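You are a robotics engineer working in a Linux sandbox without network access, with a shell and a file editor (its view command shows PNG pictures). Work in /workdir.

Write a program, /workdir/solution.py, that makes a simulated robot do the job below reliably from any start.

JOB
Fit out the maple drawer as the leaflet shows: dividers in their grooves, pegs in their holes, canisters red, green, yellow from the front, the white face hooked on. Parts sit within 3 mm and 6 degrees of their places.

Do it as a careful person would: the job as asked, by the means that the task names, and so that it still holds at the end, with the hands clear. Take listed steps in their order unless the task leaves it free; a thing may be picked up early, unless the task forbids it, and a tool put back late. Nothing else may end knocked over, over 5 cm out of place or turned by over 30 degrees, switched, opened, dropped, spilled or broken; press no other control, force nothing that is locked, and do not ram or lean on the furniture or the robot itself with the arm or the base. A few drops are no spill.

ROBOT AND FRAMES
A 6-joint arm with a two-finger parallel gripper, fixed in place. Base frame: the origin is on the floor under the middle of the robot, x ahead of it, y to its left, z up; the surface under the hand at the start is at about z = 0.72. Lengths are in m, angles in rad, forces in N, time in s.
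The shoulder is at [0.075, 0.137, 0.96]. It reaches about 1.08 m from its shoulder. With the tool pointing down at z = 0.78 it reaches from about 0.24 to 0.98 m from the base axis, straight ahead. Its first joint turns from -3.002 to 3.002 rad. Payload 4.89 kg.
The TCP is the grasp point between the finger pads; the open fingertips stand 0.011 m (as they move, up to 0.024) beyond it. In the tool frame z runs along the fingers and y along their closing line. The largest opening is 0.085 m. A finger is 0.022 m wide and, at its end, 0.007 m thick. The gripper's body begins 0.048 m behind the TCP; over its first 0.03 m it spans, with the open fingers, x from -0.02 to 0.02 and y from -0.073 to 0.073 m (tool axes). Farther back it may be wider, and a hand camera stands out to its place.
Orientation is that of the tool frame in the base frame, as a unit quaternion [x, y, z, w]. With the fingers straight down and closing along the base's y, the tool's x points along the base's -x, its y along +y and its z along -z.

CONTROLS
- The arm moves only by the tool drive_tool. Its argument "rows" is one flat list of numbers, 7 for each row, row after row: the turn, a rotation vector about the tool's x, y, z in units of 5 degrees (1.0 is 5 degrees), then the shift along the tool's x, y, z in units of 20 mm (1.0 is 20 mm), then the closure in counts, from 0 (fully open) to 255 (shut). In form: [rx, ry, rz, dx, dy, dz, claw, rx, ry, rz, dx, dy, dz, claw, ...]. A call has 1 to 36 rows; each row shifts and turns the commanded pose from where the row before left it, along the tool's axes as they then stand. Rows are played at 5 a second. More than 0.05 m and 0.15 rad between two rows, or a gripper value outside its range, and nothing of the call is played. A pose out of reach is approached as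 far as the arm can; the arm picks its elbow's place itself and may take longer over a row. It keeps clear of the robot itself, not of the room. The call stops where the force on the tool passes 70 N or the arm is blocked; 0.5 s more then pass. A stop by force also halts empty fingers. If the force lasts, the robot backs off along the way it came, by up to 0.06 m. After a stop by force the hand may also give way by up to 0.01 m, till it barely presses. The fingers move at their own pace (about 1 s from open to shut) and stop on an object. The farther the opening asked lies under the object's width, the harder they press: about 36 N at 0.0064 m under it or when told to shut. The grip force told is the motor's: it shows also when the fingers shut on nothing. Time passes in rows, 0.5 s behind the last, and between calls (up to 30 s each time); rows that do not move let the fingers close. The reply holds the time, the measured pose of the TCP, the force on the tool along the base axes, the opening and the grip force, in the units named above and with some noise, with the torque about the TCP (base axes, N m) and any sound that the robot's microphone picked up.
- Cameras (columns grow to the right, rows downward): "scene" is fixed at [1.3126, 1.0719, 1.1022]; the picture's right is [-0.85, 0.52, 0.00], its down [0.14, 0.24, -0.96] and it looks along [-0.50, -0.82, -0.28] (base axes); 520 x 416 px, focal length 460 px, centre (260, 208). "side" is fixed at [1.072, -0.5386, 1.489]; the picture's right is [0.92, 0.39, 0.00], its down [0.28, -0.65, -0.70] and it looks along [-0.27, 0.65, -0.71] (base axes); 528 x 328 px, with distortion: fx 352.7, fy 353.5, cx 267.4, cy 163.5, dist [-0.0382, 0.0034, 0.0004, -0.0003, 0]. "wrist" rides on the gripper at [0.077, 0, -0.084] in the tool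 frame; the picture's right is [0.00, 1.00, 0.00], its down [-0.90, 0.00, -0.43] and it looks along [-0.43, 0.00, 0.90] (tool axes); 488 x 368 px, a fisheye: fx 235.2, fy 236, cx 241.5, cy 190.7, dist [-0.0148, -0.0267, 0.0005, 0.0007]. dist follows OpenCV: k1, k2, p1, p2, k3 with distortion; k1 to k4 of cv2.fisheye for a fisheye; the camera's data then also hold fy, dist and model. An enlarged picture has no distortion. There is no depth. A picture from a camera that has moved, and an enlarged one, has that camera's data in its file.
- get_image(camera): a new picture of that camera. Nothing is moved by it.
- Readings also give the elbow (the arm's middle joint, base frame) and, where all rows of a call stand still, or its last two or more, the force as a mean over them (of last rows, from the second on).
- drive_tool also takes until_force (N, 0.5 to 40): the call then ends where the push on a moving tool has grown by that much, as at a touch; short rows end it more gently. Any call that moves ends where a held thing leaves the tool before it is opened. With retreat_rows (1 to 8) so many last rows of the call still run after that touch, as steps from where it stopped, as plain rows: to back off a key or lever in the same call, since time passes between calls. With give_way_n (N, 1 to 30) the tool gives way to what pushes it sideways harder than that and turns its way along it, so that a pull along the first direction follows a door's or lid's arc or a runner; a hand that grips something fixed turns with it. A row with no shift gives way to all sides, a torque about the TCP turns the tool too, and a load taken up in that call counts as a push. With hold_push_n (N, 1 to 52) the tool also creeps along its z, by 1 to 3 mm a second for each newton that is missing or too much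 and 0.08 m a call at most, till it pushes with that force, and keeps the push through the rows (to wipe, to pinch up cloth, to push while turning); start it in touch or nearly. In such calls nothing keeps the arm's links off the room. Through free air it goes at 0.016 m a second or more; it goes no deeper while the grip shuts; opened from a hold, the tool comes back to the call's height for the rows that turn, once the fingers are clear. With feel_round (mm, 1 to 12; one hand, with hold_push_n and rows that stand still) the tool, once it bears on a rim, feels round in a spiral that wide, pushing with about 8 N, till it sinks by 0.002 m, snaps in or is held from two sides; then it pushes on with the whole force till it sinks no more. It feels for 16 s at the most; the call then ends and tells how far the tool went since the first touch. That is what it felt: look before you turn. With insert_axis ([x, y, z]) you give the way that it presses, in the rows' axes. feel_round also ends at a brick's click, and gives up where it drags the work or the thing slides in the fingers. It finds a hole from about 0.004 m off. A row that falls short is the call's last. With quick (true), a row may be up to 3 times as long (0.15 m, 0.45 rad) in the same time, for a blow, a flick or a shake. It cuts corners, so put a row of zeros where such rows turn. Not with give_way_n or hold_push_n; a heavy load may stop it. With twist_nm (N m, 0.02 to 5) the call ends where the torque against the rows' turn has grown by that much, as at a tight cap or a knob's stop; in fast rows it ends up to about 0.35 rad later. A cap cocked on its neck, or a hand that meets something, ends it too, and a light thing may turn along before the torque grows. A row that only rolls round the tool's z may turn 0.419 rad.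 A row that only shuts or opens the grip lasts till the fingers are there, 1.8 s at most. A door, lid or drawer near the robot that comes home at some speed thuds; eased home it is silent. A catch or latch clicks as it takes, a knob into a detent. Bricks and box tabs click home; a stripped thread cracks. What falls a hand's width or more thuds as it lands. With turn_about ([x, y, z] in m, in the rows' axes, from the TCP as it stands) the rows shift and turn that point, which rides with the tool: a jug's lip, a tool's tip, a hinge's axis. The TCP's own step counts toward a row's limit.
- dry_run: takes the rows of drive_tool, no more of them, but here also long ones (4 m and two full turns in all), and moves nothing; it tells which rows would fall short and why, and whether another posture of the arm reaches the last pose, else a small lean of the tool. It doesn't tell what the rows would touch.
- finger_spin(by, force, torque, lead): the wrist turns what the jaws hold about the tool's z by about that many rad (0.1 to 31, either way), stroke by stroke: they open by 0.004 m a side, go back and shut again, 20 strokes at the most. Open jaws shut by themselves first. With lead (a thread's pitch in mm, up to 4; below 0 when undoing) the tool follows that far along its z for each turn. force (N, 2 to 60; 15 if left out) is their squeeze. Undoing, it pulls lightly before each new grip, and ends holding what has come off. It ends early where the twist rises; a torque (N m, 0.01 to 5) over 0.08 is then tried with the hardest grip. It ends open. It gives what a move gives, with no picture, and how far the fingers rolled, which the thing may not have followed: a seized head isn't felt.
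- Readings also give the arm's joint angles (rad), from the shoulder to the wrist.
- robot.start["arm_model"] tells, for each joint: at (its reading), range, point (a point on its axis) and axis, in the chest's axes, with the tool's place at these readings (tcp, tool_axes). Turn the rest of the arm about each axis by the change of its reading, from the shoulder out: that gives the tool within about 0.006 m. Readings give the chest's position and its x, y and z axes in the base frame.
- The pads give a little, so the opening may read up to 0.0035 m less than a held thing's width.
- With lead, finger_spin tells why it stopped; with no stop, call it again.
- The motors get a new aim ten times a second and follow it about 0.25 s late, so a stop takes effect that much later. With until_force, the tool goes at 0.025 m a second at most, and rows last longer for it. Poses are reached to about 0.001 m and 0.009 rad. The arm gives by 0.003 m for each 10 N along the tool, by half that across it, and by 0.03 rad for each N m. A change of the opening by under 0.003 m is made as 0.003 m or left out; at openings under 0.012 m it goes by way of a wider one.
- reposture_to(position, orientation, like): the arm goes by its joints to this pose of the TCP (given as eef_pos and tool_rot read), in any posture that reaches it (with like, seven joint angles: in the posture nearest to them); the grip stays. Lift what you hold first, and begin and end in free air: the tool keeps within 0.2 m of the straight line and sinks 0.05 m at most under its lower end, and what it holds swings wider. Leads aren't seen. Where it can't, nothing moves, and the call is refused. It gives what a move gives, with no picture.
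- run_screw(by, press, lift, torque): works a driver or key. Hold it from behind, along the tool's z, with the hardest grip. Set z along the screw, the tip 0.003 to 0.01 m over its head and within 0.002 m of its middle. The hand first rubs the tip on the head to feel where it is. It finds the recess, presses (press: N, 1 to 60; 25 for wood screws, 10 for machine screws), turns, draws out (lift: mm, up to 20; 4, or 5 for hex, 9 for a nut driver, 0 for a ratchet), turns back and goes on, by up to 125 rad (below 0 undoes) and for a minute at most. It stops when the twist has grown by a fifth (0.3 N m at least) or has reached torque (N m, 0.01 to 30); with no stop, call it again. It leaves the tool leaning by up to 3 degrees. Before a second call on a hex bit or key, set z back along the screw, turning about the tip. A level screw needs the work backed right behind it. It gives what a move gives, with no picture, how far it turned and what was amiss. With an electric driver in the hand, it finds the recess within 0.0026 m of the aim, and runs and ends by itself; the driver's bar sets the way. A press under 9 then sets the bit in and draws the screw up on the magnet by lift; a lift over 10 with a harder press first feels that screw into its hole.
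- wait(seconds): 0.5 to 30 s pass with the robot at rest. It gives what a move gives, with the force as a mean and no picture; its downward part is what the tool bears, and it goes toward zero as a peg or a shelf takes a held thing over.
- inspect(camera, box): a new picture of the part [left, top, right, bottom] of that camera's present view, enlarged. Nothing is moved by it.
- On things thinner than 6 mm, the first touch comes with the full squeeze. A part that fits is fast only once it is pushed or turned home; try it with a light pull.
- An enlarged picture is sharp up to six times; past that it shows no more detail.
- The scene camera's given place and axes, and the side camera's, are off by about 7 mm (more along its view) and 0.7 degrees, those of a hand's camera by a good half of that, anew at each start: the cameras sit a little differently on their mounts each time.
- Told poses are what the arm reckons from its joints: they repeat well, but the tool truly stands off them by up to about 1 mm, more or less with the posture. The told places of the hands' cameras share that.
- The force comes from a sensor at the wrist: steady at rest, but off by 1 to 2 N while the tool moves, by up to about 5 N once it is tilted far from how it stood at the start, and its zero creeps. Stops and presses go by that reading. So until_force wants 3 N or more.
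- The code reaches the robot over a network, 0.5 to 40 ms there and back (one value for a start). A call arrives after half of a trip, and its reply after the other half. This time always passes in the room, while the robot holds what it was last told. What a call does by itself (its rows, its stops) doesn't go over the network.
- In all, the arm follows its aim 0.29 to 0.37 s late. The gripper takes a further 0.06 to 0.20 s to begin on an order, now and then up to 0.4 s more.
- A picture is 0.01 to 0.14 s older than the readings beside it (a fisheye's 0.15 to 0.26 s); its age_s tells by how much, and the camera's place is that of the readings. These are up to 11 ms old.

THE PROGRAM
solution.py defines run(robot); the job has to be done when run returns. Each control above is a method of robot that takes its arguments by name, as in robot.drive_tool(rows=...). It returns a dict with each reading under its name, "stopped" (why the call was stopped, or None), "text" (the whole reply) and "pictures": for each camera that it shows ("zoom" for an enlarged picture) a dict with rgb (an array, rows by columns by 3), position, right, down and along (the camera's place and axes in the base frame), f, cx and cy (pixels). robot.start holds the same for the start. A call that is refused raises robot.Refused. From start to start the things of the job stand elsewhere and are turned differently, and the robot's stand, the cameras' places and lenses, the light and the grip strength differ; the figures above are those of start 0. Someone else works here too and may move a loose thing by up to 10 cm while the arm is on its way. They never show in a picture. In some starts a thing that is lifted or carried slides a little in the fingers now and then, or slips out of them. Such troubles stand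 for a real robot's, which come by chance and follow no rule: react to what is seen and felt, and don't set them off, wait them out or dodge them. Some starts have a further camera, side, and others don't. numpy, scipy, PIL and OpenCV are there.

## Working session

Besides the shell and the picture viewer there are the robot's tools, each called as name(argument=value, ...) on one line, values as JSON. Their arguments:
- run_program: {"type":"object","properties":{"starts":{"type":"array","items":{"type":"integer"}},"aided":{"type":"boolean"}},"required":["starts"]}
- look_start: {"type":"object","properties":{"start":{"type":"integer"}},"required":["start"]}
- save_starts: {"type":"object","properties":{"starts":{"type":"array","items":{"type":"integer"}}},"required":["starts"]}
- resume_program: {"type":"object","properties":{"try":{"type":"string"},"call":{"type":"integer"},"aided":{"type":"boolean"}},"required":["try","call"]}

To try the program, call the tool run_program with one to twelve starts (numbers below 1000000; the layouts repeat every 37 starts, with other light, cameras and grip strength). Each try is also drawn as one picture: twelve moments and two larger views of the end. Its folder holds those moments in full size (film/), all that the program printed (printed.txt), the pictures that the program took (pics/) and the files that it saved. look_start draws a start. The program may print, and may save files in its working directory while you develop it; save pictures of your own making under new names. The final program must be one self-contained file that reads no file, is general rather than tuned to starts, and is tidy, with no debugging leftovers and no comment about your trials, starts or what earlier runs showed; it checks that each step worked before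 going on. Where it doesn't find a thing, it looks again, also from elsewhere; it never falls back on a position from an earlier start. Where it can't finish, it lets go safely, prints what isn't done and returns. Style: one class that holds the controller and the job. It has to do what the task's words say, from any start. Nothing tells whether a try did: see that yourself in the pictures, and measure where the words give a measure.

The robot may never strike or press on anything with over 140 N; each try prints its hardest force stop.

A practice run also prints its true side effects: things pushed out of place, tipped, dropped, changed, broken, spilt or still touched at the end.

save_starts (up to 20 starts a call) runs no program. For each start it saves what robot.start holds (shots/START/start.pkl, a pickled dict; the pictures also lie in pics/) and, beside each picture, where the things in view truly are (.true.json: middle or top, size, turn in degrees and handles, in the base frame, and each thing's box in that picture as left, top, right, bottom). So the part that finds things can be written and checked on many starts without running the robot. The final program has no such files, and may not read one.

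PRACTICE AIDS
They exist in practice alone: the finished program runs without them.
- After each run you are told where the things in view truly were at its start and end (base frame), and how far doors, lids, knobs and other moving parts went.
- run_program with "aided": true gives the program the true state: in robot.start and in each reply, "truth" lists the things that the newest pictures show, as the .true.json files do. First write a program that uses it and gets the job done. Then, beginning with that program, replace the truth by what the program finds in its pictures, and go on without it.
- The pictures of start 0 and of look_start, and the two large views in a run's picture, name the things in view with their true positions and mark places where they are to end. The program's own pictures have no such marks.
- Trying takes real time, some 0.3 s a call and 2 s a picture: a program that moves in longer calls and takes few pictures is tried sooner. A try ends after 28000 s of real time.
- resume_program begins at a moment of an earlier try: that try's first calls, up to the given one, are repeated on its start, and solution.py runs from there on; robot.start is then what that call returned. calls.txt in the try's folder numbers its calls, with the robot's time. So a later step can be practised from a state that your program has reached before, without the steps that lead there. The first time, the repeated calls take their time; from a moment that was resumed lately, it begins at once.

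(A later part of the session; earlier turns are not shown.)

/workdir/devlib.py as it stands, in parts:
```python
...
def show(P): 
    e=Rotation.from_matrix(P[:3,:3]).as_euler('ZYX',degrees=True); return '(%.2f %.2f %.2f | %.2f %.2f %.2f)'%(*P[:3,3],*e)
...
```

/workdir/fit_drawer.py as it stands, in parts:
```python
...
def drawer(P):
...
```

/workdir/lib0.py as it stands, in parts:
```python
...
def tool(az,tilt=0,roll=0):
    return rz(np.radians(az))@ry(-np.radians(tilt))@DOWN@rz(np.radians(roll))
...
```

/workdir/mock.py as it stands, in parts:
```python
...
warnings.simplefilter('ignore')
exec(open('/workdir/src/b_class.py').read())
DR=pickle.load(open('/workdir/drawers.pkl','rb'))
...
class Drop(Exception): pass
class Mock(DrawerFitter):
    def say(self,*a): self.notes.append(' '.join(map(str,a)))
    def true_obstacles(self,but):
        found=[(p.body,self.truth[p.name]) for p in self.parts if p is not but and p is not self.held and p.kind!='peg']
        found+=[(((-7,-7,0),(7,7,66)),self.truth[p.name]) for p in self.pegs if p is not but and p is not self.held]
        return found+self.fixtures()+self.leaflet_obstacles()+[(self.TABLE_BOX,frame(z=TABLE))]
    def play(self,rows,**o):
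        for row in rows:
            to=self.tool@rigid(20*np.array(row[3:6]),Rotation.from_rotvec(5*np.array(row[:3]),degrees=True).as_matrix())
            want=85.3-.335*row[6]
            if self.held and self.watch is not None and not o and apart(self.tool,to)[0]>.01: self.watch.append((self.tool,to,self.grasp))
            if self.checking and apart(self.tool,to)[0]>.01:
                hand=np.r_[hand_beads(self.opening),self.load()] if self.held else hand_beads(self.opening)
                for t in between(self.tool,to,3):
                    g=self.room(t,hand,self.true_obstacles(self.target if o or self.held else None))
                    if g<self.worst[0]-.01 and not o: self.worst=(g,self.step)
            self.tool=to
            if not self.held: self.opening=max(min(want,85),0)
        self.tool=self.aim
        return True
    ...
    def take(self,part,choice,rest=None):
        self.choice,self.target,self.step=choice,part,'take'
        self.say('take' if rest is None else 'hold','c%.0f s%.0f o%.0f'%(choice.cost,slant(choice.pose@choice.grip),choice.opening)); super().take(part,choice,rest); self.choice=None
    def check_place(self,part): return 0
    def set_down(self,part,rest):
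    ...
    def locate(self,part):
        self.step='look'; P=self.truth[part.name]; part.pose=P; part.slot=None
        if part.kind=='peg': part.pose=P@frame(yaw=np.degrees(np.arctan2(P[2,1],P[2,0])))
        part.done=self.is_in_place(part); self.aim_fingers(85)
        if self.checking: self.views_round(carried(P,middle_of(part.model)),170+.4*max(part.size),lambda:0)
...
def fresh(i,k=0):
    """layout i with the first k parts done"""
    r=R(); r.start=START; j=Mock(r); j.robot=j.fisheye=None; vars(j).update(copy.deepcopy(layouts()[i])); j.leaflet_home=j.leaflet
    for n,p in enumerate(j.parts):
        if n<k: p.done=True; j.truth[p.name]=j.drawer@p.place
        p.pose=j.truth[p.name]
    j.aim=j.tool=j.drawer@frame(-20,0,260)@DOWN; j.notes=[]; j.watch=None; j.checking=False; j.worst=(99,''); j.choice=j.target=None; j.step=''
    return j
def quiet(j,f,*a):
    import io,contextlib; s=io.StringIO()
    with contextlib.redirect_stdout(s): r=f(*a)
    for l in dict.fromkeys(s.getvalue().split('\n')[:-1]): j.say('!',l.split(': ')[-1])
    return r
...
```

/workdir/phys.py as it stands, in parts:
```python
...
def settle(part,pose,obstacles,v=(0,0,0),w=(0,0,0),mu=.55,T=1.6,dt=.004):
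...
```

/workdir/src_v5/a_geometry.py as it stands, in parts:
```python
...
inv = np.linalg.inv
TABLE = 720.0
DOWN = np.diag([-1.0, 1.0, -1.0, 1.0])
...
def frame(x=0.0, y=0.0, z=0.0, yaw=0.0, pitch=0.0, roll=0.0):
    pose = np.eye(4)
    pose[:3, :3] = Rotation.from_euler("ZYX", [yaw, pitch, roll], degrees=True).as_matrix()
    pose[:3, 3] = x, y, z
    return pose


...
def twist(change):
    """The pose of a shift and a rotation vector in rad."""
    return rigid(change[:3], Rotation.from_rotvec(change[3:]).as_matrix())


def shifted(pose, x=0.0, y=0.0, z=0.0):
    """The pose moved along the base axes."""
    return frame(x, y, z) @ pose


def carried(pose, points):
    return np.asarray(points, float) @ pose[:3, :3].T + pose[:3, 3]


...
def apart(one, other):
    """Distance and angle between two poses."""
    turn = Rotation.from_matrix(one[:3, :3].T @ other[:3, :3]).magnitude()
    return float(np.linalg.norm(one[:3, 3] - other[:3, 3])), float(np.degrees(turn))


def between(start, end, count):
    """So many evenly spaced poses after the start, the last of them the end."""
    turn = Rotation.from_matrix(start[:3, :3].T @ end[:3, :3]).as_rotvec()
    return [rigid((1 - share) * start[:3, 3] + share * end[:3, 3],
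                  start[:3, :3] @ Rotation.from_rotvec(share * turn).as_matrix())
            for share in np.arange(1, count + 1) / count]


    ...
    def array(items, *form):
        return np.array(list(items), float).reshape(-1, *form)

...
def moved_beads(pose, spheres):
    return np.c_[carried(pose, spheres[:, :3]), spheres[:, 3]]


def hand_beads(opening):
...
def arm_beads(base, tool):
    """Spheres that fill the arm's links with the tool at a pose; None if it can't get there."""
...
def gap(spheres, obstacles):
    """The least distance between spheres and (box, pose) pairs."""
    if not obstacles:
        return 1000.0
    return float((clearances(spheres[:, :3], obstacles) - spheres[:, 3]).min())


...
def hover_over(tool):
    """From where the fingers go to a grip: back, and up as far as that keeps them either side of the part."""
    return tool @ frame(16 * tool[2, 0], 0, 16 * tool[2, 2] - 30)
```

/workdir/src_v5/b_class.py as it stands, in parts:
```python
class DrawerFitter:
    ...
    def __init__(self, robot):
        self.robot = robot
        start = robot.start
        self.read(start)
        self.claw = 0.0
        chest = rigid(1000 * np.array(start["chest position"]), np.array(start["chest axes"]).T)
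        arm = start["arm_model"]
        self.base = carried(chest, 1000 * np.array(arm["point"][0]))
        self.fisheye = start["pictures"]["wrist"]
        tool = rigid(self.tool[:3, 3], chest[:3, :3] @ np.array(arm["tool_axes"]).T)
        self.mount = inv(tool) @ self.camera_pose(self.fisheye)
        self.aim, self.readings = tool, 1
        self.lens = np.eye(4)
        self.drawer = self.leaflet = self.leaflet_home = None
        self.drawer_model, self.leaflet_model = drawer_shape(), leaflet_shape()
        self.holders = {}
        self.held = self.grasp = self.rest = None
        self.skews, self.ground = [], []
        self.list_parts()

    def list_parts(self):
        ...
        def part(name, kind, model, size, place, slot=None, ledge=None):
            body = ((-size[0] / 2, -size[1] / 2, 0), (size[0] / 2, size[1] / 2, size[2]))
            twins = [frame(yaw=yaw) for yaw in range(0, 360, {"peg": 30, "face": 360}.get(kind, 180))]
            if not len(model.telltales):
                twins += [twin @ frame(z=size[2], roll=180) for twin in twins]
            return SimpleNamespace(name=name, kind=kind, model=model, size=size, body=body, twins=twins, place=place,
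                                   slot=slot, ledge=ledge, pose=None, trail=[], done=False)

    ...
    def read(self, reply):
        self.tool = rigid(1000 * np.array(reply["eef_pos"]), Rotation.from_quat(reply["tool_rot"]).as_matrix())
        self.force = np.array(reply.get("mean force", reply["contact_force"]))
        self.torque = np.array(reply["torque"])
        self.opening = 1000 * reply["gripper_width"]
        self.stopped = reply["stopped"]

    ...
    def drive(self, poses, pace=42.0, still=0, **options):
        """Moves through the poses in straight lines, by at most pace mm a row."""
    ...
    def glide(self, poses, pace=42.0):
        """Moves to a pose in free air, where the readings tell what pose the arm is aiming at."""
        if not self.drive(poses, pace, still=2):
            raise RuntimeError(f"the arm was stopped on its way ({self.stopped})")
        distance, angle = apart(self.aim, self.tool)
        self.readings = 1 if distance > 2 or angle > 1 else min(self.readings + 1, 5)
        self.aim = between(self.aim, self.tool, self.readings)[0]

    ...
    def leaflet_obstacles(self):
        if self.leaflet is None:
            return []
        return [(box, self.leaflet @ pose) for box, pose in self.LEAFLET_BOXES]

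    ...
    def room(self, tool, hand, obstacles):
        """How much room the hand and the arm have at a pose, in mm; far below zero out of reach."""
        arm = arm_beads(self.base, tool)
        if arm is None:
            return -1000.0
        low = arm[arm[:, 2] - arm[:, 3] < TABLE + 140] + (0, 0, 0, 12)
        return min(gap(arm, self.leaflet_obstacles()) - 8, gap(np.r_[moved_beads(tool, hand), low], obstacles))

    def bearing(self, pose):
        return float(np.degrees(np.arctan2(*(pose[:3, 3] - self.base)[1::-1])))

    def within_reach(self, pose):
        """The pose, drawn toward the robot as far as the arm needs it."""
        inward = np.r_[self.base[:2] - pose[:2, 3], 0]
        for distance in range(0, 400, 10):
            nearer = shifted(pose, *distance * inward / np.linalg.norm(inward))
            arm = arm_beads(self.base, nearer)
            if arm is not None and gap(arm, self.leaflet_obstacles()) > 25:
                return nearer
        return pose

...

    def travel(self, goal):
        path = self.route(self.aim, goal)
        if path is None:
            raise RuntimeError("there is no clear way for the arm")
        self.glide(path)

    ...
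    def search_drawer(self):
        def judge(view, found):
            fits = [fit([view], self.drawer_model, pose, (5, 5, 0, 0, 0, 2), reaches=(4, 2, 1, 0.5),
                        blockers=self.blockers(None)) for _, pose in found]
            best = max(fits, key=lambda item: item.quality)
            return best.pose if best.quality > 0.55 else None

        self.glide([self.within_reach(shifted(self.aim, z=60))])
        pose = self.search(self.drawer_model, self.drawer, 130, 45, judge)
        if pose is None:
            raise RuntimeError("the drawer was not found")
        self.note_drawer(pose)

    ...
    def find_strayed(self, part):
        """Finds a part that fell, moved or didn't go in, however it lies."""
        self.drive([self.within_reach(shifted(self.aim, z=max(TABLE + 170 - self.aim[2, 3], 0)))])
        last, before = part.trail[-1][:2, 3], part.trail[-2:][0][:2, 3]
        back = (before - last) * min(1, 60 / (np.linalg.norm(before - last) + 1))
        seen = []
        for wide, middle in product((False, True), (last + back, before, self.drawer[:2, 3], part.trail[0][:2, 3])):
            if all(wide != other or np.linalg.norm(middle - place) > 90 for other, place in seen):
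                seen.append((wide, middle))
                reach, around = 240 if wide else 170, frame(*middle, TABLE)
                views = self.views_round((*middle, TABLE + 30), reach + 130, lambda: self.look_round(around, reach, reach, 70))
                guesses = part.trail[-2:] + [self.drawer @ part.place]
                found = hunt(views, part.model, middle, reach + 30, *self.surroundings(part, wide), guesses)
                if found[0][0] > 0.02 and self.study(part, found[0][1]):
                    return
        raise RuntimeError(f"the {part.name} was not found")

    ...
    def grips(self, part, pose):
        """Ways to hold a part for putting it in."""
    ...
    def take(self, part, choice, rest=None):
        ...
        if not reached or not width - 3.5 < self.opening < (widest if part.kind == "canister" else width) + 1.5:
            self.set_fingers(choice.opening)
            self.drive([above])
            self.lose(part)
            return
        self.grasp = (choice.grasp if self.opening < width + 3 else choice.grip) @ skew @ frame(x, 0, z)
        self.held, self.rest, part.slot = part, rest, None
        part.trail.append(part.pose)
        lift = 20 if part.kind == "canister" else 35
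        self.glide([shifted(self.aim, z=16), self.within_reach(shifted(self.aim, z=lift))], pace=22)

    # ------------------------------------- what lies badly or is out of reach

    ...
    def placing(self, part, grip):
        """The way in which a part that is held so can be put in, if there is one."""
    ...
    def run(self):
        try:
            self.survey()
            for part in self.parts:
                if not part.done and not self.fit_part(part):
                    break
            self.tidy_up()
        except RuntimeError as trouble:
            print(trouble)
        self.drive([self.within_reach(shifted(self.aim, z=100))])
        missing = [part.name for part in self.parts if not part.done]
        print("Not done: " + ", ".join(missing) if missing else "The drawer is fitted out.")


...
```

```bash
cd /workdir && python3 - <<'E'
import re
s=open('src/b_class.py').read()
a=s.index('    def within_reach(self, pose):'); b=s.index('    def travel(self, goal):')
s=s[:a]+'''    def drawn_in(self, pose, distance):
        """The pose, moved toward the robot."""
        inward = self.base[:2] - pose[:2, 3]
        return shifted(pose, *distance * inward / np.linalg.norm(inward))

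    def within_reach(self, pose):
        """The pose, drawn toward the robot as far as the arm needs it."""
        for distance in range(0, 400, 10):
            arm = arm_beads(self.base, self.drawn_in(pose, distance))
            if arm is not None and gap(arm, self.leaflet_obstacles()) > 25:
                return self.drawn_in(pose, distance)
        return pose

    def clear_check(self, start, goal):
        """A test of whether poses lead on from each other with room to spare, or as much as start and goal have.

        With sag, there must also be room for the held thing to sink that far in the fingers.
        """
        hand, obstacles, load = self.hand(), self.obstacles(), self.held and self.load()
        needed = max(min(11.0, self.room(start, hand, obstacles), self.room(goal, hand, obstacles)) - 1, -5.0)

        def is_clear(poses, sag=0):
            for one, other in zip(poses, poses[1:]):
                distance, angle = apart(one, other)
                for step in between(one, other, int(max(distance / 12, angle / 4)) + 1):
                    under_way = sag and min(np.hypot(*(step - end)[:2, 3]) for end in (start, goal)) > 15
                    if under_way and gap(moved_beads(shifted(step, z=-sag), load), obstacles) < 0:
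                        return False
                    if self.room(step, hand, obstacles) < needed:
                        return False
            return True

        return is_clear

    def route(self, start, goal):
        """Poses that lead from start to goal, clear of everything; None if none are found."""
        def raised(pose, height):
            return self.within_reach(shifted(pose, z=max(height - pose[2, 3], 0)))

        def options():
            yield [goal]
            lowest = min(start[2, 3], goal[2, 3])
            for height in lowest + np.array([25, 45, 65, 90, 115, 145, 190, 280]):
                first, last = raised(start, height), raised(goal, height)
                yield from ([first, goal], [last, goal], [first, last, goal])

        if arm_beads(self.base, goal) is None:
            return None
        is_clear, sags = self.clear_check(start, goal), [0]
        if self.held:
            sags.insert(0, 22 + 2.2 * abs(self.grasp[0, 3]) * (self.held.kind == "divider"))
        path = next((poses for sag in sags for poses in options() if is_clear([start] + poses, sag)), None)
        return path or self.detour(start, goal, is_clear)

    def detour(self, start, goal, is_clear):
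        """A way round that is found by growing paths from both ends, by way of poses drawn at random."""
        trees = [[start]], [[goal]]
        for count in range(240):
            end, lift = (start, goal)[count % 2], self.random.uniform(15, 60 + 2 * count)
            via = shifted(end, *self.random.normal(0, lift / 5, 2), min(lift, 330))
            swing = self.bearing(via) + self.random.uniform(-150, 150)
            upright = frame(*via[:3, 3], yaw=swing) @ DOWN
            via = self.within_reach(between(via, upright, 3)[count % 4] if count % 4 < 3 else via)
            paths = [next((path + [via] for path in sorted(tree, key=lambda path: sum(apart(path[-1], via)))[:3]
                           if is_clear([path[-1], via])), None) for tree in trees]
            if all(paths):
                return paths[0][1:] + paths[1][-2::-1]
            for tree, path in zip(trees, paths):
                tree += [path] * (path is not None)
        return None

    def rise(self, height, pace=42.0):
        """Goes up by that much where there is room, drawing in a little if the arm needs it."""
        is_clear = self.clear_check(self.aim, self.aim)
        poses = (self.drawn_in(shifted(self.aim, z=height * share), height * share * inward)
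                 for share in (1, 0.5) for inward in (0, 0.25, 0.5, 1))
        self.glide([next((pose for pose in poses if is_clear([self.aim, pose])), self.aim)], pace)

'''+s[b:]
s=s.replace("self.glide([self.within_reach(shifted(self.aim, z=60))])","self.rise(60)")
s=s.replace("self.drive([self.within_reach(shifted(self.aim, z=max(TABLE + 170 - self.aim[2, 3], 0)))])","self.rise(max(TABLE + 170 - self.aim[2, 3], 0))")
s=s.replace("""        lift = 20 if part.kind == "canister" else 35
        self.glide([shifted(self.aim, z=16), self.within_reach(shifted(self.aim, z=lift))], pace=22)
""","""        lift = 20 if part.kind == "canister" else 35
        reachable = arm_beads(self.base, shifted(self.aim, z=lift)) is not None
        self.glide([shifted(self.aim, z=lift if reachable else 16)], pace=22)
""")
s=s.replace("self.drive([self.within_reach(shifted(self.aim, z=100))])","self.rise(100)")
s=s.replace("        self.skews, self.ground = [], []\n","        self.skews, self.ground = [], []\n        self.random = np.random.default_rng(0)\n")
open('src/b_class.py','w').write(s)
m=open('mock.py').read()
m=m.replace("self.true_obstacles(self.target if o or self.held else None)","self.true_obstacles(self.target if self.near else None)")
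m=m.replace("self.choice,self.target,self.step=choice,part,'take'","self.choice,self.target,self.step,self.near=choice,part,'take',False")
m=m.replace("def check_place(self,part): return 0","def check_place(self,part): self.near=True; return 0")
m=m.replace("self.step='look';","self.step='look'; self.near=False;").replace("class Mock(DrawerFitter):","class Mock(DrawerFitter):\n    near=False")
open('mock.py','w').write(m)
E
cat > drops.py <<'E'
"""drops.py gen N | run KIND [ids]"""
from mock import *
from multiprocessing import Pool
def one(seed):
    rnd=np.random.default_rng(seed); i=int(rnd.integers(37)); kind=('divider','peg','canister','divider','peg','canister','face')[seed%7]
    k=int(rnd.choice([n for n,p in enumerate(fresh(0).parts) if p.kind==kind])); j=fresh(i,k); p=j.parts[k]; j.watch=W=[]
    quiet(j,j.fit_part,p)
    if not W: return None
    n=int(rnd.integers(len(W))); a,b,g=W[n]; s=rnd.random(); tool=between(a,b,10)[int(s*10)]; pose=tool@inv(g); leaflet=j.leaflet
    j=fresh(i,k); j.leaflet=leaflet; p=j.parts[k]; v=(b-a)[:3,3]*5*.8
    P=phys.settle(p,pose@twist(np.r_[0,0,0,rnd.normal(0,.03,3)]),j.true_obstacles(p),v+rnd.normal(0,15,3),rnd.normal(0,.8,3))
    return dict(id=seed,i=i,k=k,kind=kind,row=n,rows=len(W),tool=b,pose=P,leaflet=leaflet,start=p.pose,fell=pose)
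def prepare(c):
    j=fresh(c['i'],c['k']); p=j.parts[c['k']]; j.leaflet=c['leaflet']; j.truth[p.name]=c['pose']; p.trail=[p.pose,c['fell']]; p.pose=p.slot=None; j.aim=j.tool=shifted(c['tool'],z=0); j.opening=0; j.claw=255
    if j.room(j.aim,j.hand(),j.true_obstacles(None))<0: j.aim=j.tool=j.drawer@frame(-20,0,260)@DOWN
    return j,p
def where(j,p,P):
    L=inv(j.drawer)@P; c=carried(L,(0,0,p.size[2]/2)); return '%s (%.0f %.0f %.0f) ax(%.2f %.2f %.2f)'%(p.name,*c,*L[2,:3])
def trial(c):
    j,p=prepare(c); j.checking=True; t=time.process_time()
    try: ok=quiet(j,j.fit_part,p)
    except Exception: ok=False; j.say(traceback.format_exc()[-400:])
    return c['id'],ok,j.worst,j.notes,time.process_time()-t,where(j,p,c['pose']),c['row'],c['rows']
CASES=lambda:{c['id']:c for c in pickle.load(open('/workdir/cases.pkl','rb'))}
if __name__=='__main__':
    if sys.argv[1]=='gen':
        with Pool(2) as P: pickle.dump([c for c in P.map(one,range(int(sys.argv[2])),1) if c],open('cases.pkl','wb'))
    else:
        C=[c for c in CASES().values() if (c['id'] in map(int,sys.argv[2:]) if sys.argv[1]=='ids' else c['kind'] in sys.argv[1])]; res=[]
        if sys.argv[1]!='ids' and len(sys.argv)>2: C=C[:int(sys.argv[2])]
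        with Pool(2) as P:
            for r in P.imap(trial,C):
                res.append(r)
                if not r[1] or r[2][0]<-3 or len(r[3])>5 or r[4]>90 or sys.argv[1]=='ids': print(r[0],'ok' if r[1] else 'FAIL',r[5],'row %d/%d'%r[6:],'worst %.0f %s'%r[2],'|'.join(r[3])[:230],'%.0fs'%r[4],flush=True)
        print('ok %d of %d'%(sum(r[1] for r in res),len(res)),'mean %.0fs'%np.mean([r[4] for r in res]),'FAILED:',*[r[0] for r in res if not r[1]])
E
export OMP_NUM_THREADS=1 OPENBLAS_NUM_THREADS=1; (python3 mock.py $(seq 0 18) > /tmp/m1.txt & python3 mock.py $(seq 19 36) > /tmp/m2.txt; wait); cat /tmp/m1.txt /tmp/m2.txt | cut -c1-200
```

```text
0 True worst -12 take ['leaflet [   0. -360.]', 'hold c87 s43 o85', 'set [-156.  405.   34.] up1.0'] 7s
1 True worst -12 take ['leaflet [   0. -280.]', 'hold c41 s43 o85', 'set [-128.  407.   34.] up1.0'] 6s
2 True worst -12 take ['hold c26 s0 o22', 'set [-316. -329.   22.] up1.0', 'hold c23 s35 o85', 'set [-61. 385.  34.] up1.0'] 7s
3 True worst -12 take ['leaflet [   0. -360.]', 'hold c22 s43 o85', 'set [-24. 344.  34.] up1.0'] 6s
4 True worst -12 take ['hold c62 s43 o85', 'set [-20. 373.  34.] up1.0'] 5s
5 True worst -12 take [] 4s
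6 True worst -12 take ['hold c30 s35 o85', 'set [ -7. 392.  34.] up1.0'] 5s
7 True worst -12 take [] 4s
8 True worst -12 take ['leaflet [ -10. -240.]', 'hold c34 s43 o85', 'set [-47. 358.  34.] up1.0'] 6s
9 True worst -12 take ['hold c12 s35 o85', 'set [-169. -200.   34.] up1.0', 'leaflet [   0. -320.]', 'hold c22 s43 o85', 'set [-64. 331.  34.] up1.0'] 7s
10 True worst -12 take ['hold c49 s35 o85', 'set [-41. 371.  34.] up1.0'] 5s
11 True worst -12 take ['leaflet [   0. -280.]', 'hold c38 s43 o85', 'set [-80. 404.  34.] up1.0'] 6s
12 True worst -12 take [] 4s
13 True worst -12 take ['hold c5 s15 o85', 'set [-245.  360.   34.] up1.0', 'leaflet [   0. -320.]', 'hold c26 s43 o85', 'set [-110.  343.   34.] up1.0'] 7s
14 True worst -12 take ['leaflet [ -40. -240.]', 'hold c37 s35 o85', 'set [-54. 391.  34.] up1.0'] 6s
15 True worst -12 take ['leaflet [   0. -280.]', 'hold c26 s43 o85', 'set [-37. 377.  34.] up1.0'] 6s
16 True worst -12 take ['leaflet [ -50. -280.]', 'hold c46 s43 o85', 'set [-102.  409.   34.] up1.0'] 6s
17 True worst -12 take [] 5s
18 True worst -12 take [] 5s
19 True worst -12 take ['leaflet [   0. -200.]', 'hold c14 s43 o85', 'set [-60. 387.  34.] up1.0'] 5s
20 True worst -12 take ['hold c40 s43 o85', 'set [-47. 327.  34.] up1.0'] 5s
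21 True worst -12 take [] 4s
22 True worst -12 take ['hold c37 s35 o85', 'set [-77. 391.  34.] up1.0'] 5s
23 True worst -12 take [] 4s
24 True worst -12 take [] 4s
25 True worst -12 take ['hold c33 s35 o85', 'set [  8. 387.  34.] up1.0'] 5s
26 True worst -12 take ['hold c5 s15 o85', 'set [102. 349.  34.] up1.0'] 5s
27 True worst -12 take ['hold c45 s43 o85', 'set [-355.  355.   34.] up1.0'] 7s
28 True worst -12 take ['hold c27 s35 o85', 'set [-170.  396.   34.] up1.0'] 5s
29 True worst -12 take ['hold c30 s35 o85', 'set [-54. 352.  34.] up1.0'] 5s
30 True worst -12 take ['hold c38 s25 o85', 'set [-49. 367.  34.] up1.0'] 5s
31 True worst -12 take [] 4s
32 True worst -12 take ['hold c25 s43 o85', 'set [-78. 392.  34.] up1.0'] 5s
33 True worst -12 take [] 4s
34 True worst -12 take ['leaflet [-100. -240.]', 'hold c62 s43 o85', 'set [-46. 324.  34.] up1.0'] 7s
35 True worst -12 take [] 4s
36 True worst -12 take ['leaflet [   0. -360.]', 'hold c38 s43 o85', 'set [-136.  366.   34.] up1.0'] 6s
```

```bash
cd /workdir && export OMP_NUM_THREADS=1 OPENBLAS_NUM_THREADS=1; cat > t23.py <<'E'
from mock import *
j=fresh(2); j.checking=True
for p in j.parts:
    j.worst=(99,''); j.notes=[]; quiet(j,j.fit_part,p); print(p.name,j.worst,j.notes)
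j=fresh(2,3); p=j.parts[3]; print(show(p.pose),show(j.holders['divider']))
for pose in (p.pose@t for t in p.twins):
  for o in j.grips(p,pose)[:10]:
    tool=pose@o.grip; print(show(tool@DOWN),[round(j.room(t,hand_beads(20),j.obstacles(but=p))) for t in (tool,shifted(tool,z=16),hover_over(tool))], j.placing(p,o.grasp))
E
python3 t23.py
```

```text
long notched divider (-6.000000000000057, 'take') ['take c0 s0 o20']
first plain divider (-6.000000000000085, 'take') ['hold c26 s0 o22', 'set [-316. -329.   22.] up1.0', 'take c12 s0 o20']
second plain divider (-6.000000000000028, 'take') ['take c0 s0 o20']
back short divider (-2.090909090909328, 'take') ['take c3 s0 o20']
front short divider (-2.09090909090925, 'take') ['take c3 s0 o20']
peg 1 (-4.96666666666647, 'take') ['take c0 s0 o32']
peg 2 (-4.96666666666647, 'take') ['take c0 s0 o32']
peg 3 (-4.96666666666647, 'take') ['take c0 s0 o32']
peg 4 (-4.96666666666647, 'take') ['take c0 s0 o32']
peg 5 (-4.96666666666647, 'take') ['take c0 s0 o32']
peg 6 (-4.96666666666647, 'take') ['take c0 s0 o32']
red canister (5.385164807134235, 'put') ['take c18 s10 o72']
green canister (6.6666666666667425, 'take') ['take c0 s0 o72']
yellow canister (5.385164807134457, 'put') ['hold c23 s35 o85', 'set [-61. 385.  34.] up1.0', 'take c0 s0 o72']
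white face (-11.833333333333485, 'take') ['take c0 s0 o40']
(921.63 -245.27 726.00 | 11.00 0.00 0.00) (914.00 -206.00 720.00 | 11.00 0.00 0.00)
(900.04 -249.46 767.00 | 11.00 0.00 0.00) [7, 15, 26] (0, 0)
(900.04 -249.46 772.00 | 11.00 0.00 0.00) [10, 17, 30] (0, 0)
(900.04 -249.46 777.00 | 11.00 0.00 0.00) [12, 18, 34] (0, 0)
(900.04 -249.46 781.00 | 11.00 0.00 0.00) [14, 19, 37] (0, 0)
(900.04 -249.46 784.00 | 11.00 0.00 0.00) [15, 20, 40] (0, 0)
(899.01 -249.66 768.25 | 11.00 -5.00 -0.00) [8, 15, 27] (0, 0)
(899.01 -249.66 773.25 | 11.00 -5.00 -0.00) [11, 18, 30] (0, 0)
(899.01 -249.66 778.25 | 11.00 -5.00 -0.00) [13, 18, 34] (0, 0)
(899.01 -249.66 782.25 | 11.00 -5.00 -0.00) [14, 19, 38] (0, 0)
(899.01 -249.66 785.25 | 11.00 -5.00 -0.00) [15, 20, 40] (0, 0)
(943.23 -241.07 767.00 | -169.00 0.00 0.00) [-2, 3, 7] (0, 0)
(943.23 -241.07 772.00 | -169.00 0.00 0.00) [0, 4, 7] (0, 0)
(943.23 -241.07 777.00 | -169.00 0.00 0.00) [1, 5, 7] (0, 0)
(943.23 -241.07 781.00 | -169.00 0.00 0.00) [2, 6, 6] (0, 0)
(943.23 -241.07 784.00 | -169.00 0.00 0.00) [3, 6, 6] (0, 0)
(944.25 -240.87 768.25 | -169.00 -5.00 0.00) [-1000, -1000, -1000] (0, 0)
(944.25 -240.87 773.25 | -169.00 -5.00 0.00) [-1000, -1000, -1000] (0, 0)
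(944.25 -240.87 778.25 | -169.00 -5.00 0.00) [-1000, -1000, -1000] (0, 0)
(944.25 -240.87 782.25 | -169.00 -5.00 0.00) [-1000, -1000, -1000] (0, 0)
(944.25 -240.87 785.25 | -169.00 -5.00 0.00) [-1000, -1000, -1000] (0, 0)
```

```bash
cd /workdir && export OMP_NUM_THREADS=1 OPENBLAS_NUM_THREADS=1; sed -i "s/if g<self.worst\[0\]-.01 and not o:/if g<self.worst[0]-.01 and not o and not (self.held and self.step=='take'):/" mock.py && time python3 drops.py gen 560 && python3 - <<'E'
from drops import *
C=list(CASES().values()); print(len(C))
for kind in ('divider','peg','canister','face'):
    c=[x for x in C if x['kind']==kind]; A=np.array([abs(x['pose'][2,:3]) for x in c]); up=np.array([x['pose'][2,2] for x in c])
    print(kind,len(c),'upright %.2f upside-down %.2f x-up %.2f y-up %.2f tilted %.2f'%((up>.98).mean(),(up<-.98).mean(),(A[:,0]>.98).mean(),(A[:,1]>.98).mean(),(A.max(1)<.98).mean()),'rows',np.mean([x['rows'] for x in c]))
E
```

```text
560
divider 160 upright 0.33 upside-down 0.00 x-up 0.00 y-up 0.19 tilted 0.47 rows 20.33125
peg 160 upright 0.20 upside-down 0.00 x-up 0.06 y-up 0.08 tilted 0.66 rows 18.0375
canister 160 upright 0.55 upside-down 0.03 x-up 0.03 y-up 0.10 tilted 0.30 rows 19.8
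face 80 upright 0.65 upside-down 0.00 x-up 0.00 y-up 0.05 tilted 0.30 rows 25.4625
real	2m14.276s
user	4m15.470s
sys	0m8.200s
```

```bash
cd /workdir && export OMP_NUM_THREADS=1 OPENBLAS_NUM_THREADS=1; timeout 570 python3 drops.py canister 80 2>&1 | cut -c1-330
```

```text
ok 80 of 80 mean 1s FAILED:
```

```bash
cd /workdir && export OMP_NUM_THREADS=1 OPENBLAS_NUM_THREADS=1; timeout 570 python3 drops.py ids 2 5 9 12 16 19 23 26 30 33 37 40 44 47 2>&1 | cut -c1-230;  timeout 500 python3 drops.py canister 2>&1 | cut -c1-330
```

```text
2 ok red canister (-26 411 34) ax(0.00 -0.00 1.00) row 1/17 worst 5 put take c13 s10 o72 1s
5 ok yellow canister (124 351 34) ax(0.00 0.00 1.00) row 0/17 worst 5 put take c27 s20 o72 0s
9 ok yellow canister (-67 4 42) ax(0.00 0.00 1.00) row 22/23 worst 48 look  0s
12 ok red canister (68 5 42) ax(0.00 0.00 1.00) row 16/17 worst 52 look  0s
16 ok green canister (-9 -4 69) ax(0.00 0.56 0.83) row 14/18 worst 7 put take c11 s34 o72 0s
19 ok green canister (-143 367 34) ax(-0.00 0.00 -1.00) row 6/17 worst 4 set hold c24 s30 o66|set [-327.  368.   32.] up0.0|hold c23 s30 o66|set [-347.  351.   34.] up1.0|take c13 s10 o72 3s
23 ok yellow canister (-123 390 34) ax(-0.00 0.00 1.00) row 13/31 worst 5 put take c1 s0 o72 0s
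26 ok green canister (-83 209 49) ax(0.05 -0.99 0.10) row 9/17 worst 0 set hold c34 s24 o78|set [-260.  401.   34.] up1.0|take c0 s0 o72 2s
30 ok red canister (60 7 64) ax(0.00 0.83 -0.55) row 12/17 worst 5 put hold c37 s44 o82|set [-234. -187.   32.] up0.0|take c50 s70 o72 2s
33 ok green canister (-72 250 130) ax(-0.00 0.00 1.00) row 6/17 worst 7 put take c1 s0 o72 0s
37 ok yellow canister (-21 96 91) ax(0.62 0.67 0.41) row 11/18 worst 5 put take c46 s48 o72 0s
40 ok yellow canister (96 381 34) ax(-0.00 0.00 1.00) row 0/21 worst 5 set hold c40 s43 o85|set [-47. 327.  34.] up1.0|take c0 s0 o72 1s
44 ok red canister (57 4 42) ax(-0.00 0.00 1.00) row 13/16 worst 1 put take c0 s0 o72 0s
47 ok yellow canister (-47 333 26) ax(0.00 -1.00 0.00) row 12/23 worst 1 take hold c21 s30 o82|set [-271.  363.   32.] up0.0|hold c23 s30 o66|set [-313.  329.   34.] up1.0|take c1 s0 o72 3s
ok 14 of 14 mean 1s FAILED:
ok 160 of 160 mean 1s FAILED:
```

```bash
cd /workdir && export OMP_NUM_THREADS=1 OPENBLAS_NUM_THREADS=1; timeout 575 python3 drops.py divider 2>&1 | cut -c1-260
```

```text
3 FAIL long notched divider (60 -269 34) ax(-0.00 0.86 0.51) row 2/12 worst 43 look ! there is no room to grip the long notched divider 14s
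38 FAIL second plain divider (29 -188 38) ax(0.16 -0.41 0.90) row 4/15 worst 41 look ! there is no room to grip the second plain divider 21s
```

```bash
cd /workdir && export OMP_NUM_THREADS=1 OPENBLAS_NUM_THREADS=1; python3 - <<'E'
s=open('drops.py').read()
s=s.replace("""    try: ok=quiet(j,j.fit_part,p)
""","""    import signal
    def late(*a): raise TimeoutError
    signal.signal(signal.SIGALRM,late); signal.alarm(LIMIT)
    try: ok=quiet(j,j.fit_part,p)
    except TimeoutError: ok=False; j.say('TIMEOUT',[f.name for f in traceback.extract_tb(sys.exc_info()[2])][3:9])
""").replace("    return c['id'],ok","    signal.alarm(0)\n    return c['id'],ok").replace("def trial(c):","import os; LIMIT=int(os.environ.get('LIMIT',40))\ndef trial(c):").replace("P.imap(","P.imap_unordered(")
open('drops.py','w').write(s)
E
timeout 575 python3 drops.py divider 2>&1 | cut -c1-260
```

```text
3 FAIL long notched divider (60 -269 34) ax(-0.00 0.86 0.51) row 2/12 worst 43 look ! there is no room to grip the long notched divider 14s
38 FAIL second plain divider (29 -188 38) ax(0.16 -0.41 0.90) row 4/15 worst 41 look ! there is no room to grip the second plain divider 20s
70 FAIL first plain divider (15 -182 22) ax(0.00 -0.31 0.95) row 3/12 worst 28 look ! there is no room to grip the first plain divider 14s
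77 FAIL back short divider (-171 -98 4) ax(-0.00 1.00 0.00) row 16/26 worst 31 look ! there is no room to grip the back short divider 9s
56 FAIL back short divider (15 -212 39) ax(0.30 0.38 -0.87) row 10/27 worst 62 look TIMEOUT ['work_on', 'rearrange', 'choose', 'free_spot', 'spots', '<genexpr>'] 40s
91 FAIL first plain divider (6 -172 22) ax(0.00 0.00 1.00) row 4/13 worst 31 look ! there is no room to grip the first plain divider 9s
150 FAIL long notched divider (-11 -97 48) ax(-0.35 -0.94 -0.00) row 6/11 worst 54 look ! there is no room to grip the long notched divider 10s
210 FAIL back short divider (-75 -81 57) ax(-0.00 1.00 -0.00) row 17/28 worst 85 look ! there is no room to grip the back short divider 7s
213 FAIL back short divider (-32 -193 24) ax(0.00 0.98 -0.21) row 12/29 worst 50 look ! there is no room to grip the back short divider 7s
245 FAIL second plain divider (-15 -181 22) ax(-0.00 0.00 1.00) row 6/15 worst 43 look ! there is no room to grip the second plain divider 11s
290 FAIL first plain divider (7 -201 18) ax(0.13 0.99 0.02) row 6/14 worst 53 look ! there is no room to grip the first plain divider 15s
332 FAIL long notched divider (18 -199 4) ax(-0.00 -1.00 0.00) row 6/14 worst 55 look ! there is no room to grip the long notched divider 7s
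357 FAIL first plain divider (35 -195 4) ax(0.00 -1.00 0.00) row 2/12 worst 25 look ! there is no room to grip the first plain divider 13s
367 FAIL first plain divider (24 -188 4) ax(-0.00 -1.00 0.00) row 3/13 worst 32 look ! there is no room to grip the first plain divider 12s
371 FAIL first plain divider (8 -198 4) ax(0.00 1.00 -0.00) row 4/12 worst 43 look ! there is no room to grip the first plain divider 13s
413 FAIL long notched divider (10 -168 22) ax(-0.00 -0.00 1.00) row 5/11 worst 44 look ! there is no room to grip the long notched divider 8s
444 FAIL front short divider (-143 -84 4) ax(0.00 -1.00 -0.00) row 16/29 worst 40 look ! there is no room to grip the front short divider 5s
427 FAIL second plain divider (4 -206 4) ax(0.00 1.00 -0.00) row 5/15 worst 39 look ! there is no room to grip the second plain divider 15s
472 FAIL second plain divider (12 -173 23) ax(0.00 -0.18 0.98) row 5/15 worst 39 look ! there is no room to grip the second plain divider 8s
476 FAIL long notched divider (55 -205 4) ax(0.00 -1.00 -0.00) row 4/13 worst 50 look ! there is no room to grip the long notched divider 8s
490 FAIL first plain divider (-7 -122 47) ax(-0.34 -0.94 0.00) row 5/13 worst 44 look ! there is no room to grip the first plain divider 12s
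486 FAIL front short divider (-25 -222 14) ax(-0.00 -0.89 -0.47) row 10/29 worst 44 look ! there is no room to grip the front short divider 29s
549 FAIL long notched divider (24 -209 4) ax(-0.00 -1.00 -0.00) row 4/12 worst 47 look ! there is no room to grip the long notched divider 8s
ok 137 of 160 mean 2s FAILED: 3 38 70 77 56 91 150 210 213 245 290 332 357 367 371 413 444 427 472 476 490 486 549
```

```bash
cd /workdir && export OMP_NUM_THREADS=1 OPENBLAS_NUM_THREADS=1; LIMIT=20 timeout 575 python3 drops.py peg 100 2>&1 | cut -c1-130 | sed 's/! there is no room to grip the/NOROOM/'
```

```text
15 FAIL peg 5 (-55 -1 16) ax(-0.80 0.60 -0.00) row 11/17 worst 27 look TIMEOUT ['work_on', 'rearrange', 'choose', 'holds', 'hand_b
22 FAIL peg 3 (-37 19 16) ax(-0.55 -0.83 -0.00) row 12/19 worst 32 look TIMEOUT ['work_on', 'rearrange', 'choose', 'holds', 'gap',
25 FAIL peg 1 (59 127 28) ax(0.71 -0.70 0.00) row 13/16 worst 39 look TIMEOUT ['work_on', 'rearrange', 'choose', 'holds', 'gap', '
29 FAIL peg 1 (26 -3 16) ax(-0.30 -0.95 -0.00) row 10/17 worst 34 look TIMEOUT ['work_on', 'rearrange', 'choose', 'holds', 'hand_b
36 FAIL peg 2 (-69 -122 16) ax(-0.30 -0.96 0.00) row 8/20 worst 33 look TIMEOUT ['work_on', 'rearrange', 'choose', 'holds', 'hand_
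50 FAIL peg 5 (-81 10 34) ax(-0.30 0.62 0.72) row 12/18 worst 46 look TIMEOUT ['work_on', 'rearrange', 'choose', 'holds', 'hand_be
53 FAIL peg 1 (70 6 16) ax(-0.34 -0.94 -0.00) row 12/18 worst 34 look TIMEOUT ['work_on', 'rearrange', 'choose', 'holds', 'hand_be
57 FAIL peg 5 (-69 125 28) ax(0.81 0.58 -0.00) row 13/17 worst 40 look TIMEOUT ['work_on', 'rearrange', 'choose', 'holds', 'hand_b
60 FAIL peg 2 (-58 -173 8) ax(-0.97 -0.22 -0.00) row 6/17 worst 61 look TIMEOUT ['work_on', 'rearrange', 'choose', 'holds', 'hand_
74 FAIL peg 6 (-80 -177 8) ax(-0.57 0.82 0.00) row 7/19 worst 61 look TIMEOUT ['work_on', 'rearrange', 'choose', 'holds', '__getit
78 FAIL peg 3 (-107 -389 24) ax(-0.91 0.41 -0.00) row 3/19 worst 48 look TIMEOUT ['work_on', 'rearrange', 'choose', 'holds', 'hand
88 ok peg 2 (16 101 28) ax(-0.31 -0.95 0.00) row 18/20 worst -4 set hold c8 s0 o30|set [-168.  329.    8.] up0.0|hold c38 s30 o30|
99 FAIL peg 4 (40 107 28) ax(0.38 -0.92 0.00) row 12/17 worst 41 look TIMEOUT ['work_on', 'rearrange', 'choose', 'holds', 'hand_be
106 FAIL peg 6 (-28 -180 8) ax(-0.63 0.78 0.00) row 7/18 worst 32 look TIMEOUT ['work_on', 'rearrange', 'choose', 'holds', 'frame'
109 FAIL peg 4 (-57 -120 34) ax(0.70 0.00 0.71) row 5/16 worst 41 look TIMEOUT ['work_on', 'rearrange', 'choose', 'holds', 'hand_b
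113 FAIL peg 1 (72 6 16) ax(-0.54 -0.84 0.00) row 11/15 worst 35 look TIMEOUT ['work_on', 'rearrange', 'choose', 'holds', 'slant',
116 FAIL peg 2 (0 -64 16) ax(0.45 0.89 0.00) row 10/20 worst 30 look TIMEOUT ['work_on', 'rearrange', 'choose', 'holds', 'frame', 
134 ok peg 6 (-115 -206 8) ax(1.00 -0.06 0.00) row 8/21 worst -2 set hold c31 s15 o30|set [-205. -365.    8.] up0.0|hold c8 s0 o30
127 FAIL peg 1 (-68 -55 16) ax(0.99 0.15 0.00) row 9/16 worst 37 look TIMEOUT ['work_on', 'rearrange', 'choose', 'holds', 'hand_be
141 FAIL peg 5 (-23 -8 16) ax(-1.00 -0.02 -0.00) row 13/18 worst 29 look TIMEOUT ['work_on', 'rearrange', 'choose', 'holds', 'hand
148 FAIL peg 4 (-55 -122 33) ax(-0.63 -0.39 0.67) row 7/17 worst 45 look TIMEOUT ['work_on', 'rearrange', 'choose', 'holds', 'hand
169 FAIL peg 3 (-57 -48 35) ax(0.69 -0.33 -0.65) row 9/18 worst 53 look TIMEOUT ['work_on', 'rearrange', 'choose', 'holds', 'hand_
172 FAIL peg 2 (48 90 28) ax(-0.21 -0.98 0.00) row 14/20 worst 42 look TIMEOUT ['work_on', 'rearrange', 'choose', 'holds', 'hand_b
176 FAIL peg 6 (-28 1 16) ax(-0.75 0.67 -0.00) row 13/21 worst 28 look TIMEOUT ['work_on', 'rearrange', 'choose', 'holds', 'gap', 
197 FAIL peg 6 (-75 138 49) ax(0.56 0.18 0.80) row 16/20 worst 47 look TIMEOUT ['work_on', 'rearrange', 'choose', 'holds', 'hand_b
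204 FAIL peg 4 (-37 117 28) ax(0.99 0.12 0.00) row 16/18 worst 28 look TIMEOUT ['work_on', 'rearrange', 'choose', 'holds', 'hand_b
221 FAIL peg 3 (-51 -113 38) ax(-0.46 -0.26 0.85) row 9/19 worst 46 look TIMEOUT ['work_on', 'rearrange', 'choose', 'holds', 'hand
225 FAIL peg 4 (-81 11 36) ax(-0.63 -0.15 0.76) row 8/15 worst 50 look TIMEOUT ['work_on', 'rearrange', 'choose', 'holds', 'gap', 
242 FAIL peg 1 (-65 -214 8) ax(0.73 -0.68 0.00) row 7/18 worst 6 set hold c38 s30 o30|set [-277. -439.   33.] up1.0|take c0 s0 o32
253 FAIL peg 2 (-50 -195 8) ax(-0.93 0.36 0.00) row 8/20 worst -5 set hold c41 s30 o30|set [-270. -313.   33.] up1.0|take c11 s0 o
256 FAIL peg 5 (-22 -9 16) ax(-0.91 -0.40 -0.00) row 12/18 worst 28 look TIMEOUT ['work_on', 'rearrange', 'choose', 'holds', 'hand
270 FAIL peg 3 (27 8 16) ax(1.00 -0.05 -0.00) row 14/19 worst 33 look TIMEOUT ['work_on', 'rearrange', 'choose', 'holds', 'hand_be
277 FAIL peg 4 (34 137 28) ax(-0.94 -0.33 -0.00) row 13/17 worst 41 look TIMEOUT ['work_on', 'rearrange', 'choose', 'holds', 'gap'
323 FAIL peg 2 (53 92 28) ax(-0.94 -0.34 0.00) row 12/18 worst 42 look TIMEOUT ['work_on', 'rearrange', 'choose', 'holds', 'gap', 
333 FAIL peg 6 (-130 -123 8) ax(0.14 -0.99 0.00) row 7/18 worst 33 look TIMEOUT ['work_on', 'rearrange', 'choose', 'holds', 'gap',
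347 FAIL peg 2 (-124 -130 8) ax(-0.04 -1.00 -0.00) row 7/20 worst 31 look TIMEOUT ['work_on', 'rearrange', 'choose', 'holds', 'han
ok 66 of 100 mean 10s FAILED: 15 22 25 29 36 50 53 57 60 74 78 99 106 109 113 116 127 141 148 169 172 176 197 204 221 225 242 253 
```

```bash
cd /workdir && export OMP_NUM_THREADS=1 OPENBLAS_NUM_THREADS=1; LIMIT=30 timeout 575 python3 drops.py face 2>&1 | cut -c1-170 | sed 's/! there is no room to grip the/NOROOM/'
```

```text
13 FAIL white face (163 0 30) ax(-0.00 -0.86 0.51) row 22/26 worst 25 look NOROOM white face 4s
20 FAIL white face (32 235 56) ax(-0.00 -0.86 -0.51) row 7/26 worst 92 look NOROOM white face 24s
27 FAIL white face (150 -2 37) ax(0.00 -0.71 -0.70) row 17/25 worst 78 look NOROOM white face 26s
41 FAIL white face (130 0 58) ax(0.00 -0.21 0.98) row 23/25 worst 67 look NOROOM white face 7s
55 FAIL white face (163 -0 30) ax(0.00 -0.86 0.51) row 20/25 worst 53 look NOROOM white face 4s
76 FAIL white face (128 3 59) ax(0.00 -0.15 0.99) row 20/26 worst 55 look NOROOM white face 6s
125 FAIL white face (176 -9 30) ax(-0.00 -0.86 0.51) row 21/25 worst 25 look NOROOM white face 4s
139 FAIL white face (37 179 104) ax(0.41 -0.91 0.00) row 10/25 worst 46 look NOROOM white face 0s
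174 FAIL white face (131 1 58) ax(0.00 -0.22 0.97) row 22/24 worst 0 look NOROOM white face 7s
181 FAIL white face (187 -1 34) ax(0.00 -1.00 -0.10) row 20/26 worst 60 look NOROOM white face 0s
83 FAIL white face (33 203 67) ax(0.19 -0.90 -0.40) row 8/26 worst 79 look TIMEOUT ['work_on', 'rearrange', 'choose', 'free_spot', 'spots', 'table_spots'] 30s
216 FAIL white face (131 -2 58) ax(0.00 -0.24 0.97) row 22/25 worst 1 look NOROOM white face 6s
223 FAIL white face (132 -0 57) ax(0.00 -0.25 0.97) row 22/25 worst 99  NOROOM white face 8s
293 FAIL white face (100 0 123) ax(0.00 0.00 1.00) row 17/25 worst 14 look NOROOM white face 7s
209 FAIL white face (24 258 60) ax(0.07 -0.85 -0.52) row 7/26 worst 80 look TIMEOUT ['work_on', 'rearrange', 'choose', 'free_spot', 'spots', 'table_spots'] 30s
314 FAIL white face (163 -0 30) ax(-0.00 -0.86 0.51) row 23/26 worst 23 look NOROOM white face 4s
335 FAIL white face (38 233 55) ax(-0.27 -0.96 -0.00) row 8/27 worst 94 look NOROOM white face 0s
349 FAIL white face (95 279 37) ax(-0.10 0.99 0.12) row 9/26 worst 86 look NOROOM white face 0s
328 FAIL white face (130 1 58) ax(0.00 -0.20 0.98) row 24/26 worst 1 look NOROOM white face 7s
363 FAIL white face (124 -1 62) ax(0.00 -0.04 1.00) row 23/25 worst 94 look NOROOM white face 6s
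356 FAIL white face (-30 277 56) ax(-0.00 -0.86 -0.51) row 6/25 worst 94 look TIMEOUT ['work_on', 'rearrange', 'choose', 'free_spot', 'spots', 'table_spots'] 30s
384 FAIL white face (-37 43 93) ax(-0.10 0.99 -0.06) row 11/25 worst 66 look NOROOM white face 0s
398 FAIL white face (163 -2 30) ax(0.00 -0.86 0.51) row 20/26 worst 48 look NOROOM white face 4s
461 FAIL white face (163 1 30) ax(-0.00 -0.86 0.51) row 21/25 worst 26 look NOROOM white face 3s
377 FAIL white face (32 221 65) ax(0.20 -0.82 -0.54) row 7/25 worst 80 look TIMEOUT ['work_on', 'rearrange', 'choose', 'free_spot', 'spots', 'table_spots'] 30s
468 FAIL white face (182 7 30) ax(0.00 -0.86 0.51) row 19/25 worst 82 look NOROOM white face 4s
496 FAIL white face (130 2 58) ax(0.00 -0.20 0.98) row 23/25 worst 85 look NOROOM white face 7s
531 FAIL white face (164 -1 30) ax(0.00 -0.86 0.51) row 20/25 worst 49 look NOROOM white face 4s
538 FAIL white face (-32 24 92) ax(-0.10 0.99 -0.00) row 14/27 worst 70 look NOROOM white face 0s
559 FAIL white face (163 2 30) ax(0.00 -0.86 0.51) row 22/27 worst 53 look NOROOM white face 4s
482 FAIL white face (199 -3 30) ax(-0.00 -0.86 -0.51) row 18/25 worst 73 look TIMEOUT ['work_on', 'rearrange', 'choose', 'free_spot', 'spots', 'table_spots'] 30s
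ok 49 of 80 mean 4s FAILED: 13 20 27 41 55 76 125 139 174 181 83 216 223 293 209 314 335 349 328 363 356 384 398 461 377 468 496 531 538 559 482
```

```bash
cd /workdir && grep -h -A12 'take white face' runs/024_start70/dev.txt | grep '#' | cut -c1-130; grep -h -A12 'take long notched' runs/024_start70/dev.txt | grep '#' | cut -c1-130; python3 - <<'E'
import pickle
s=pickle.load(open('/workdir/shots/0/start.pkl','rb')); print(s.keys()); print(s['text'][:600])
E
```

```text
  #285 t397.2 8r [708.6 401.3 862.8] F [-0.19, 1.09, 0.49] T [-0.08, -0.07, -0.02] w40.3 
  #287 t398.6 2r [708.2 402.5 847.7] F [-0.2, 0.6, 0.5] T [-0.1, -0.02, -0.01] w40.3 
  #288 t400.6 7r until_force=5 [709.1 402.7 816.7] F [-0.2, 0.2, 0.8] T [-0.04, -0.03, 0.01] w39.9 
  #289 t401.9 1r [709.1 402.7 818. ] F [-0.09, 0.34, 0.67] T [-0.08, 0.01, -0.05] w18.2 
  #290 t403.3 4r [709.1 402.8 852.2] F [-0.36, 0.48, -3.21] T [-0.12, -0.06, -0.01] w18.2 
  #19 t31.3 8r [ 760.6 -113.7  812.5] F [0.29, 0.08, -0.28] T [0.01, -0.01, -0.01] w20.5 
  #21 t32.4 2r [ 760.8 -112.6  796.8] F [0.4, 0.2, 0.0] T [-0.03, 0.04, 0.01] w20.5 
  #22 t34.4 7r until_force=5 [ 760.8 -113.7  766.2] F [0.1, 0.3, 0.2] T [-0.05, 0.02, 0.0] w20.5 
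  #23 t35.6 1r [ 760.8 -113.7  766. ] F [0.04, 0.23, 0.12] T [-0.02, 0.01, -0.01] w7.9 
  #24 t37.0 4r [ 760.6 -113.4  801.1] F [-0.01, 0.26, -0.59] T [-0.01, -0.02, -0.02] w7.9 
dict_keys(['stopped', 'text', 'time', 'eef_pos', 'tool_rot', 'contact_force', 'torque', 'gripper_width', 'grip_force', 'joint angles', 'elbow', 'chest position', 'chest axes', 'pictures', 'arm_model'])
time: 0.0
eef_pos: [0.5564, 0.0795, 1.0282]
tool_rot: [0.001, 1.0, 0.0, 0.0]
contact_force: [0.0, 0.0, 0.0]
torque: [0.0, 0.0, 0.0]
gripper_width: 0.0853
grip_force: 0.1
joint angles: [-0.112, 0.023, 0.0, 1.845, 1.869, 1.571, -0.11]
elbow: [0.07, 0.006, 1.385]
chest position: [0.0001, 0.0, 0.96]
chest axes: [[1.0, -0.0002, 0.0], [0.0002, 1.0, 0.0], [0.0, 0.0, 1.0]]
```

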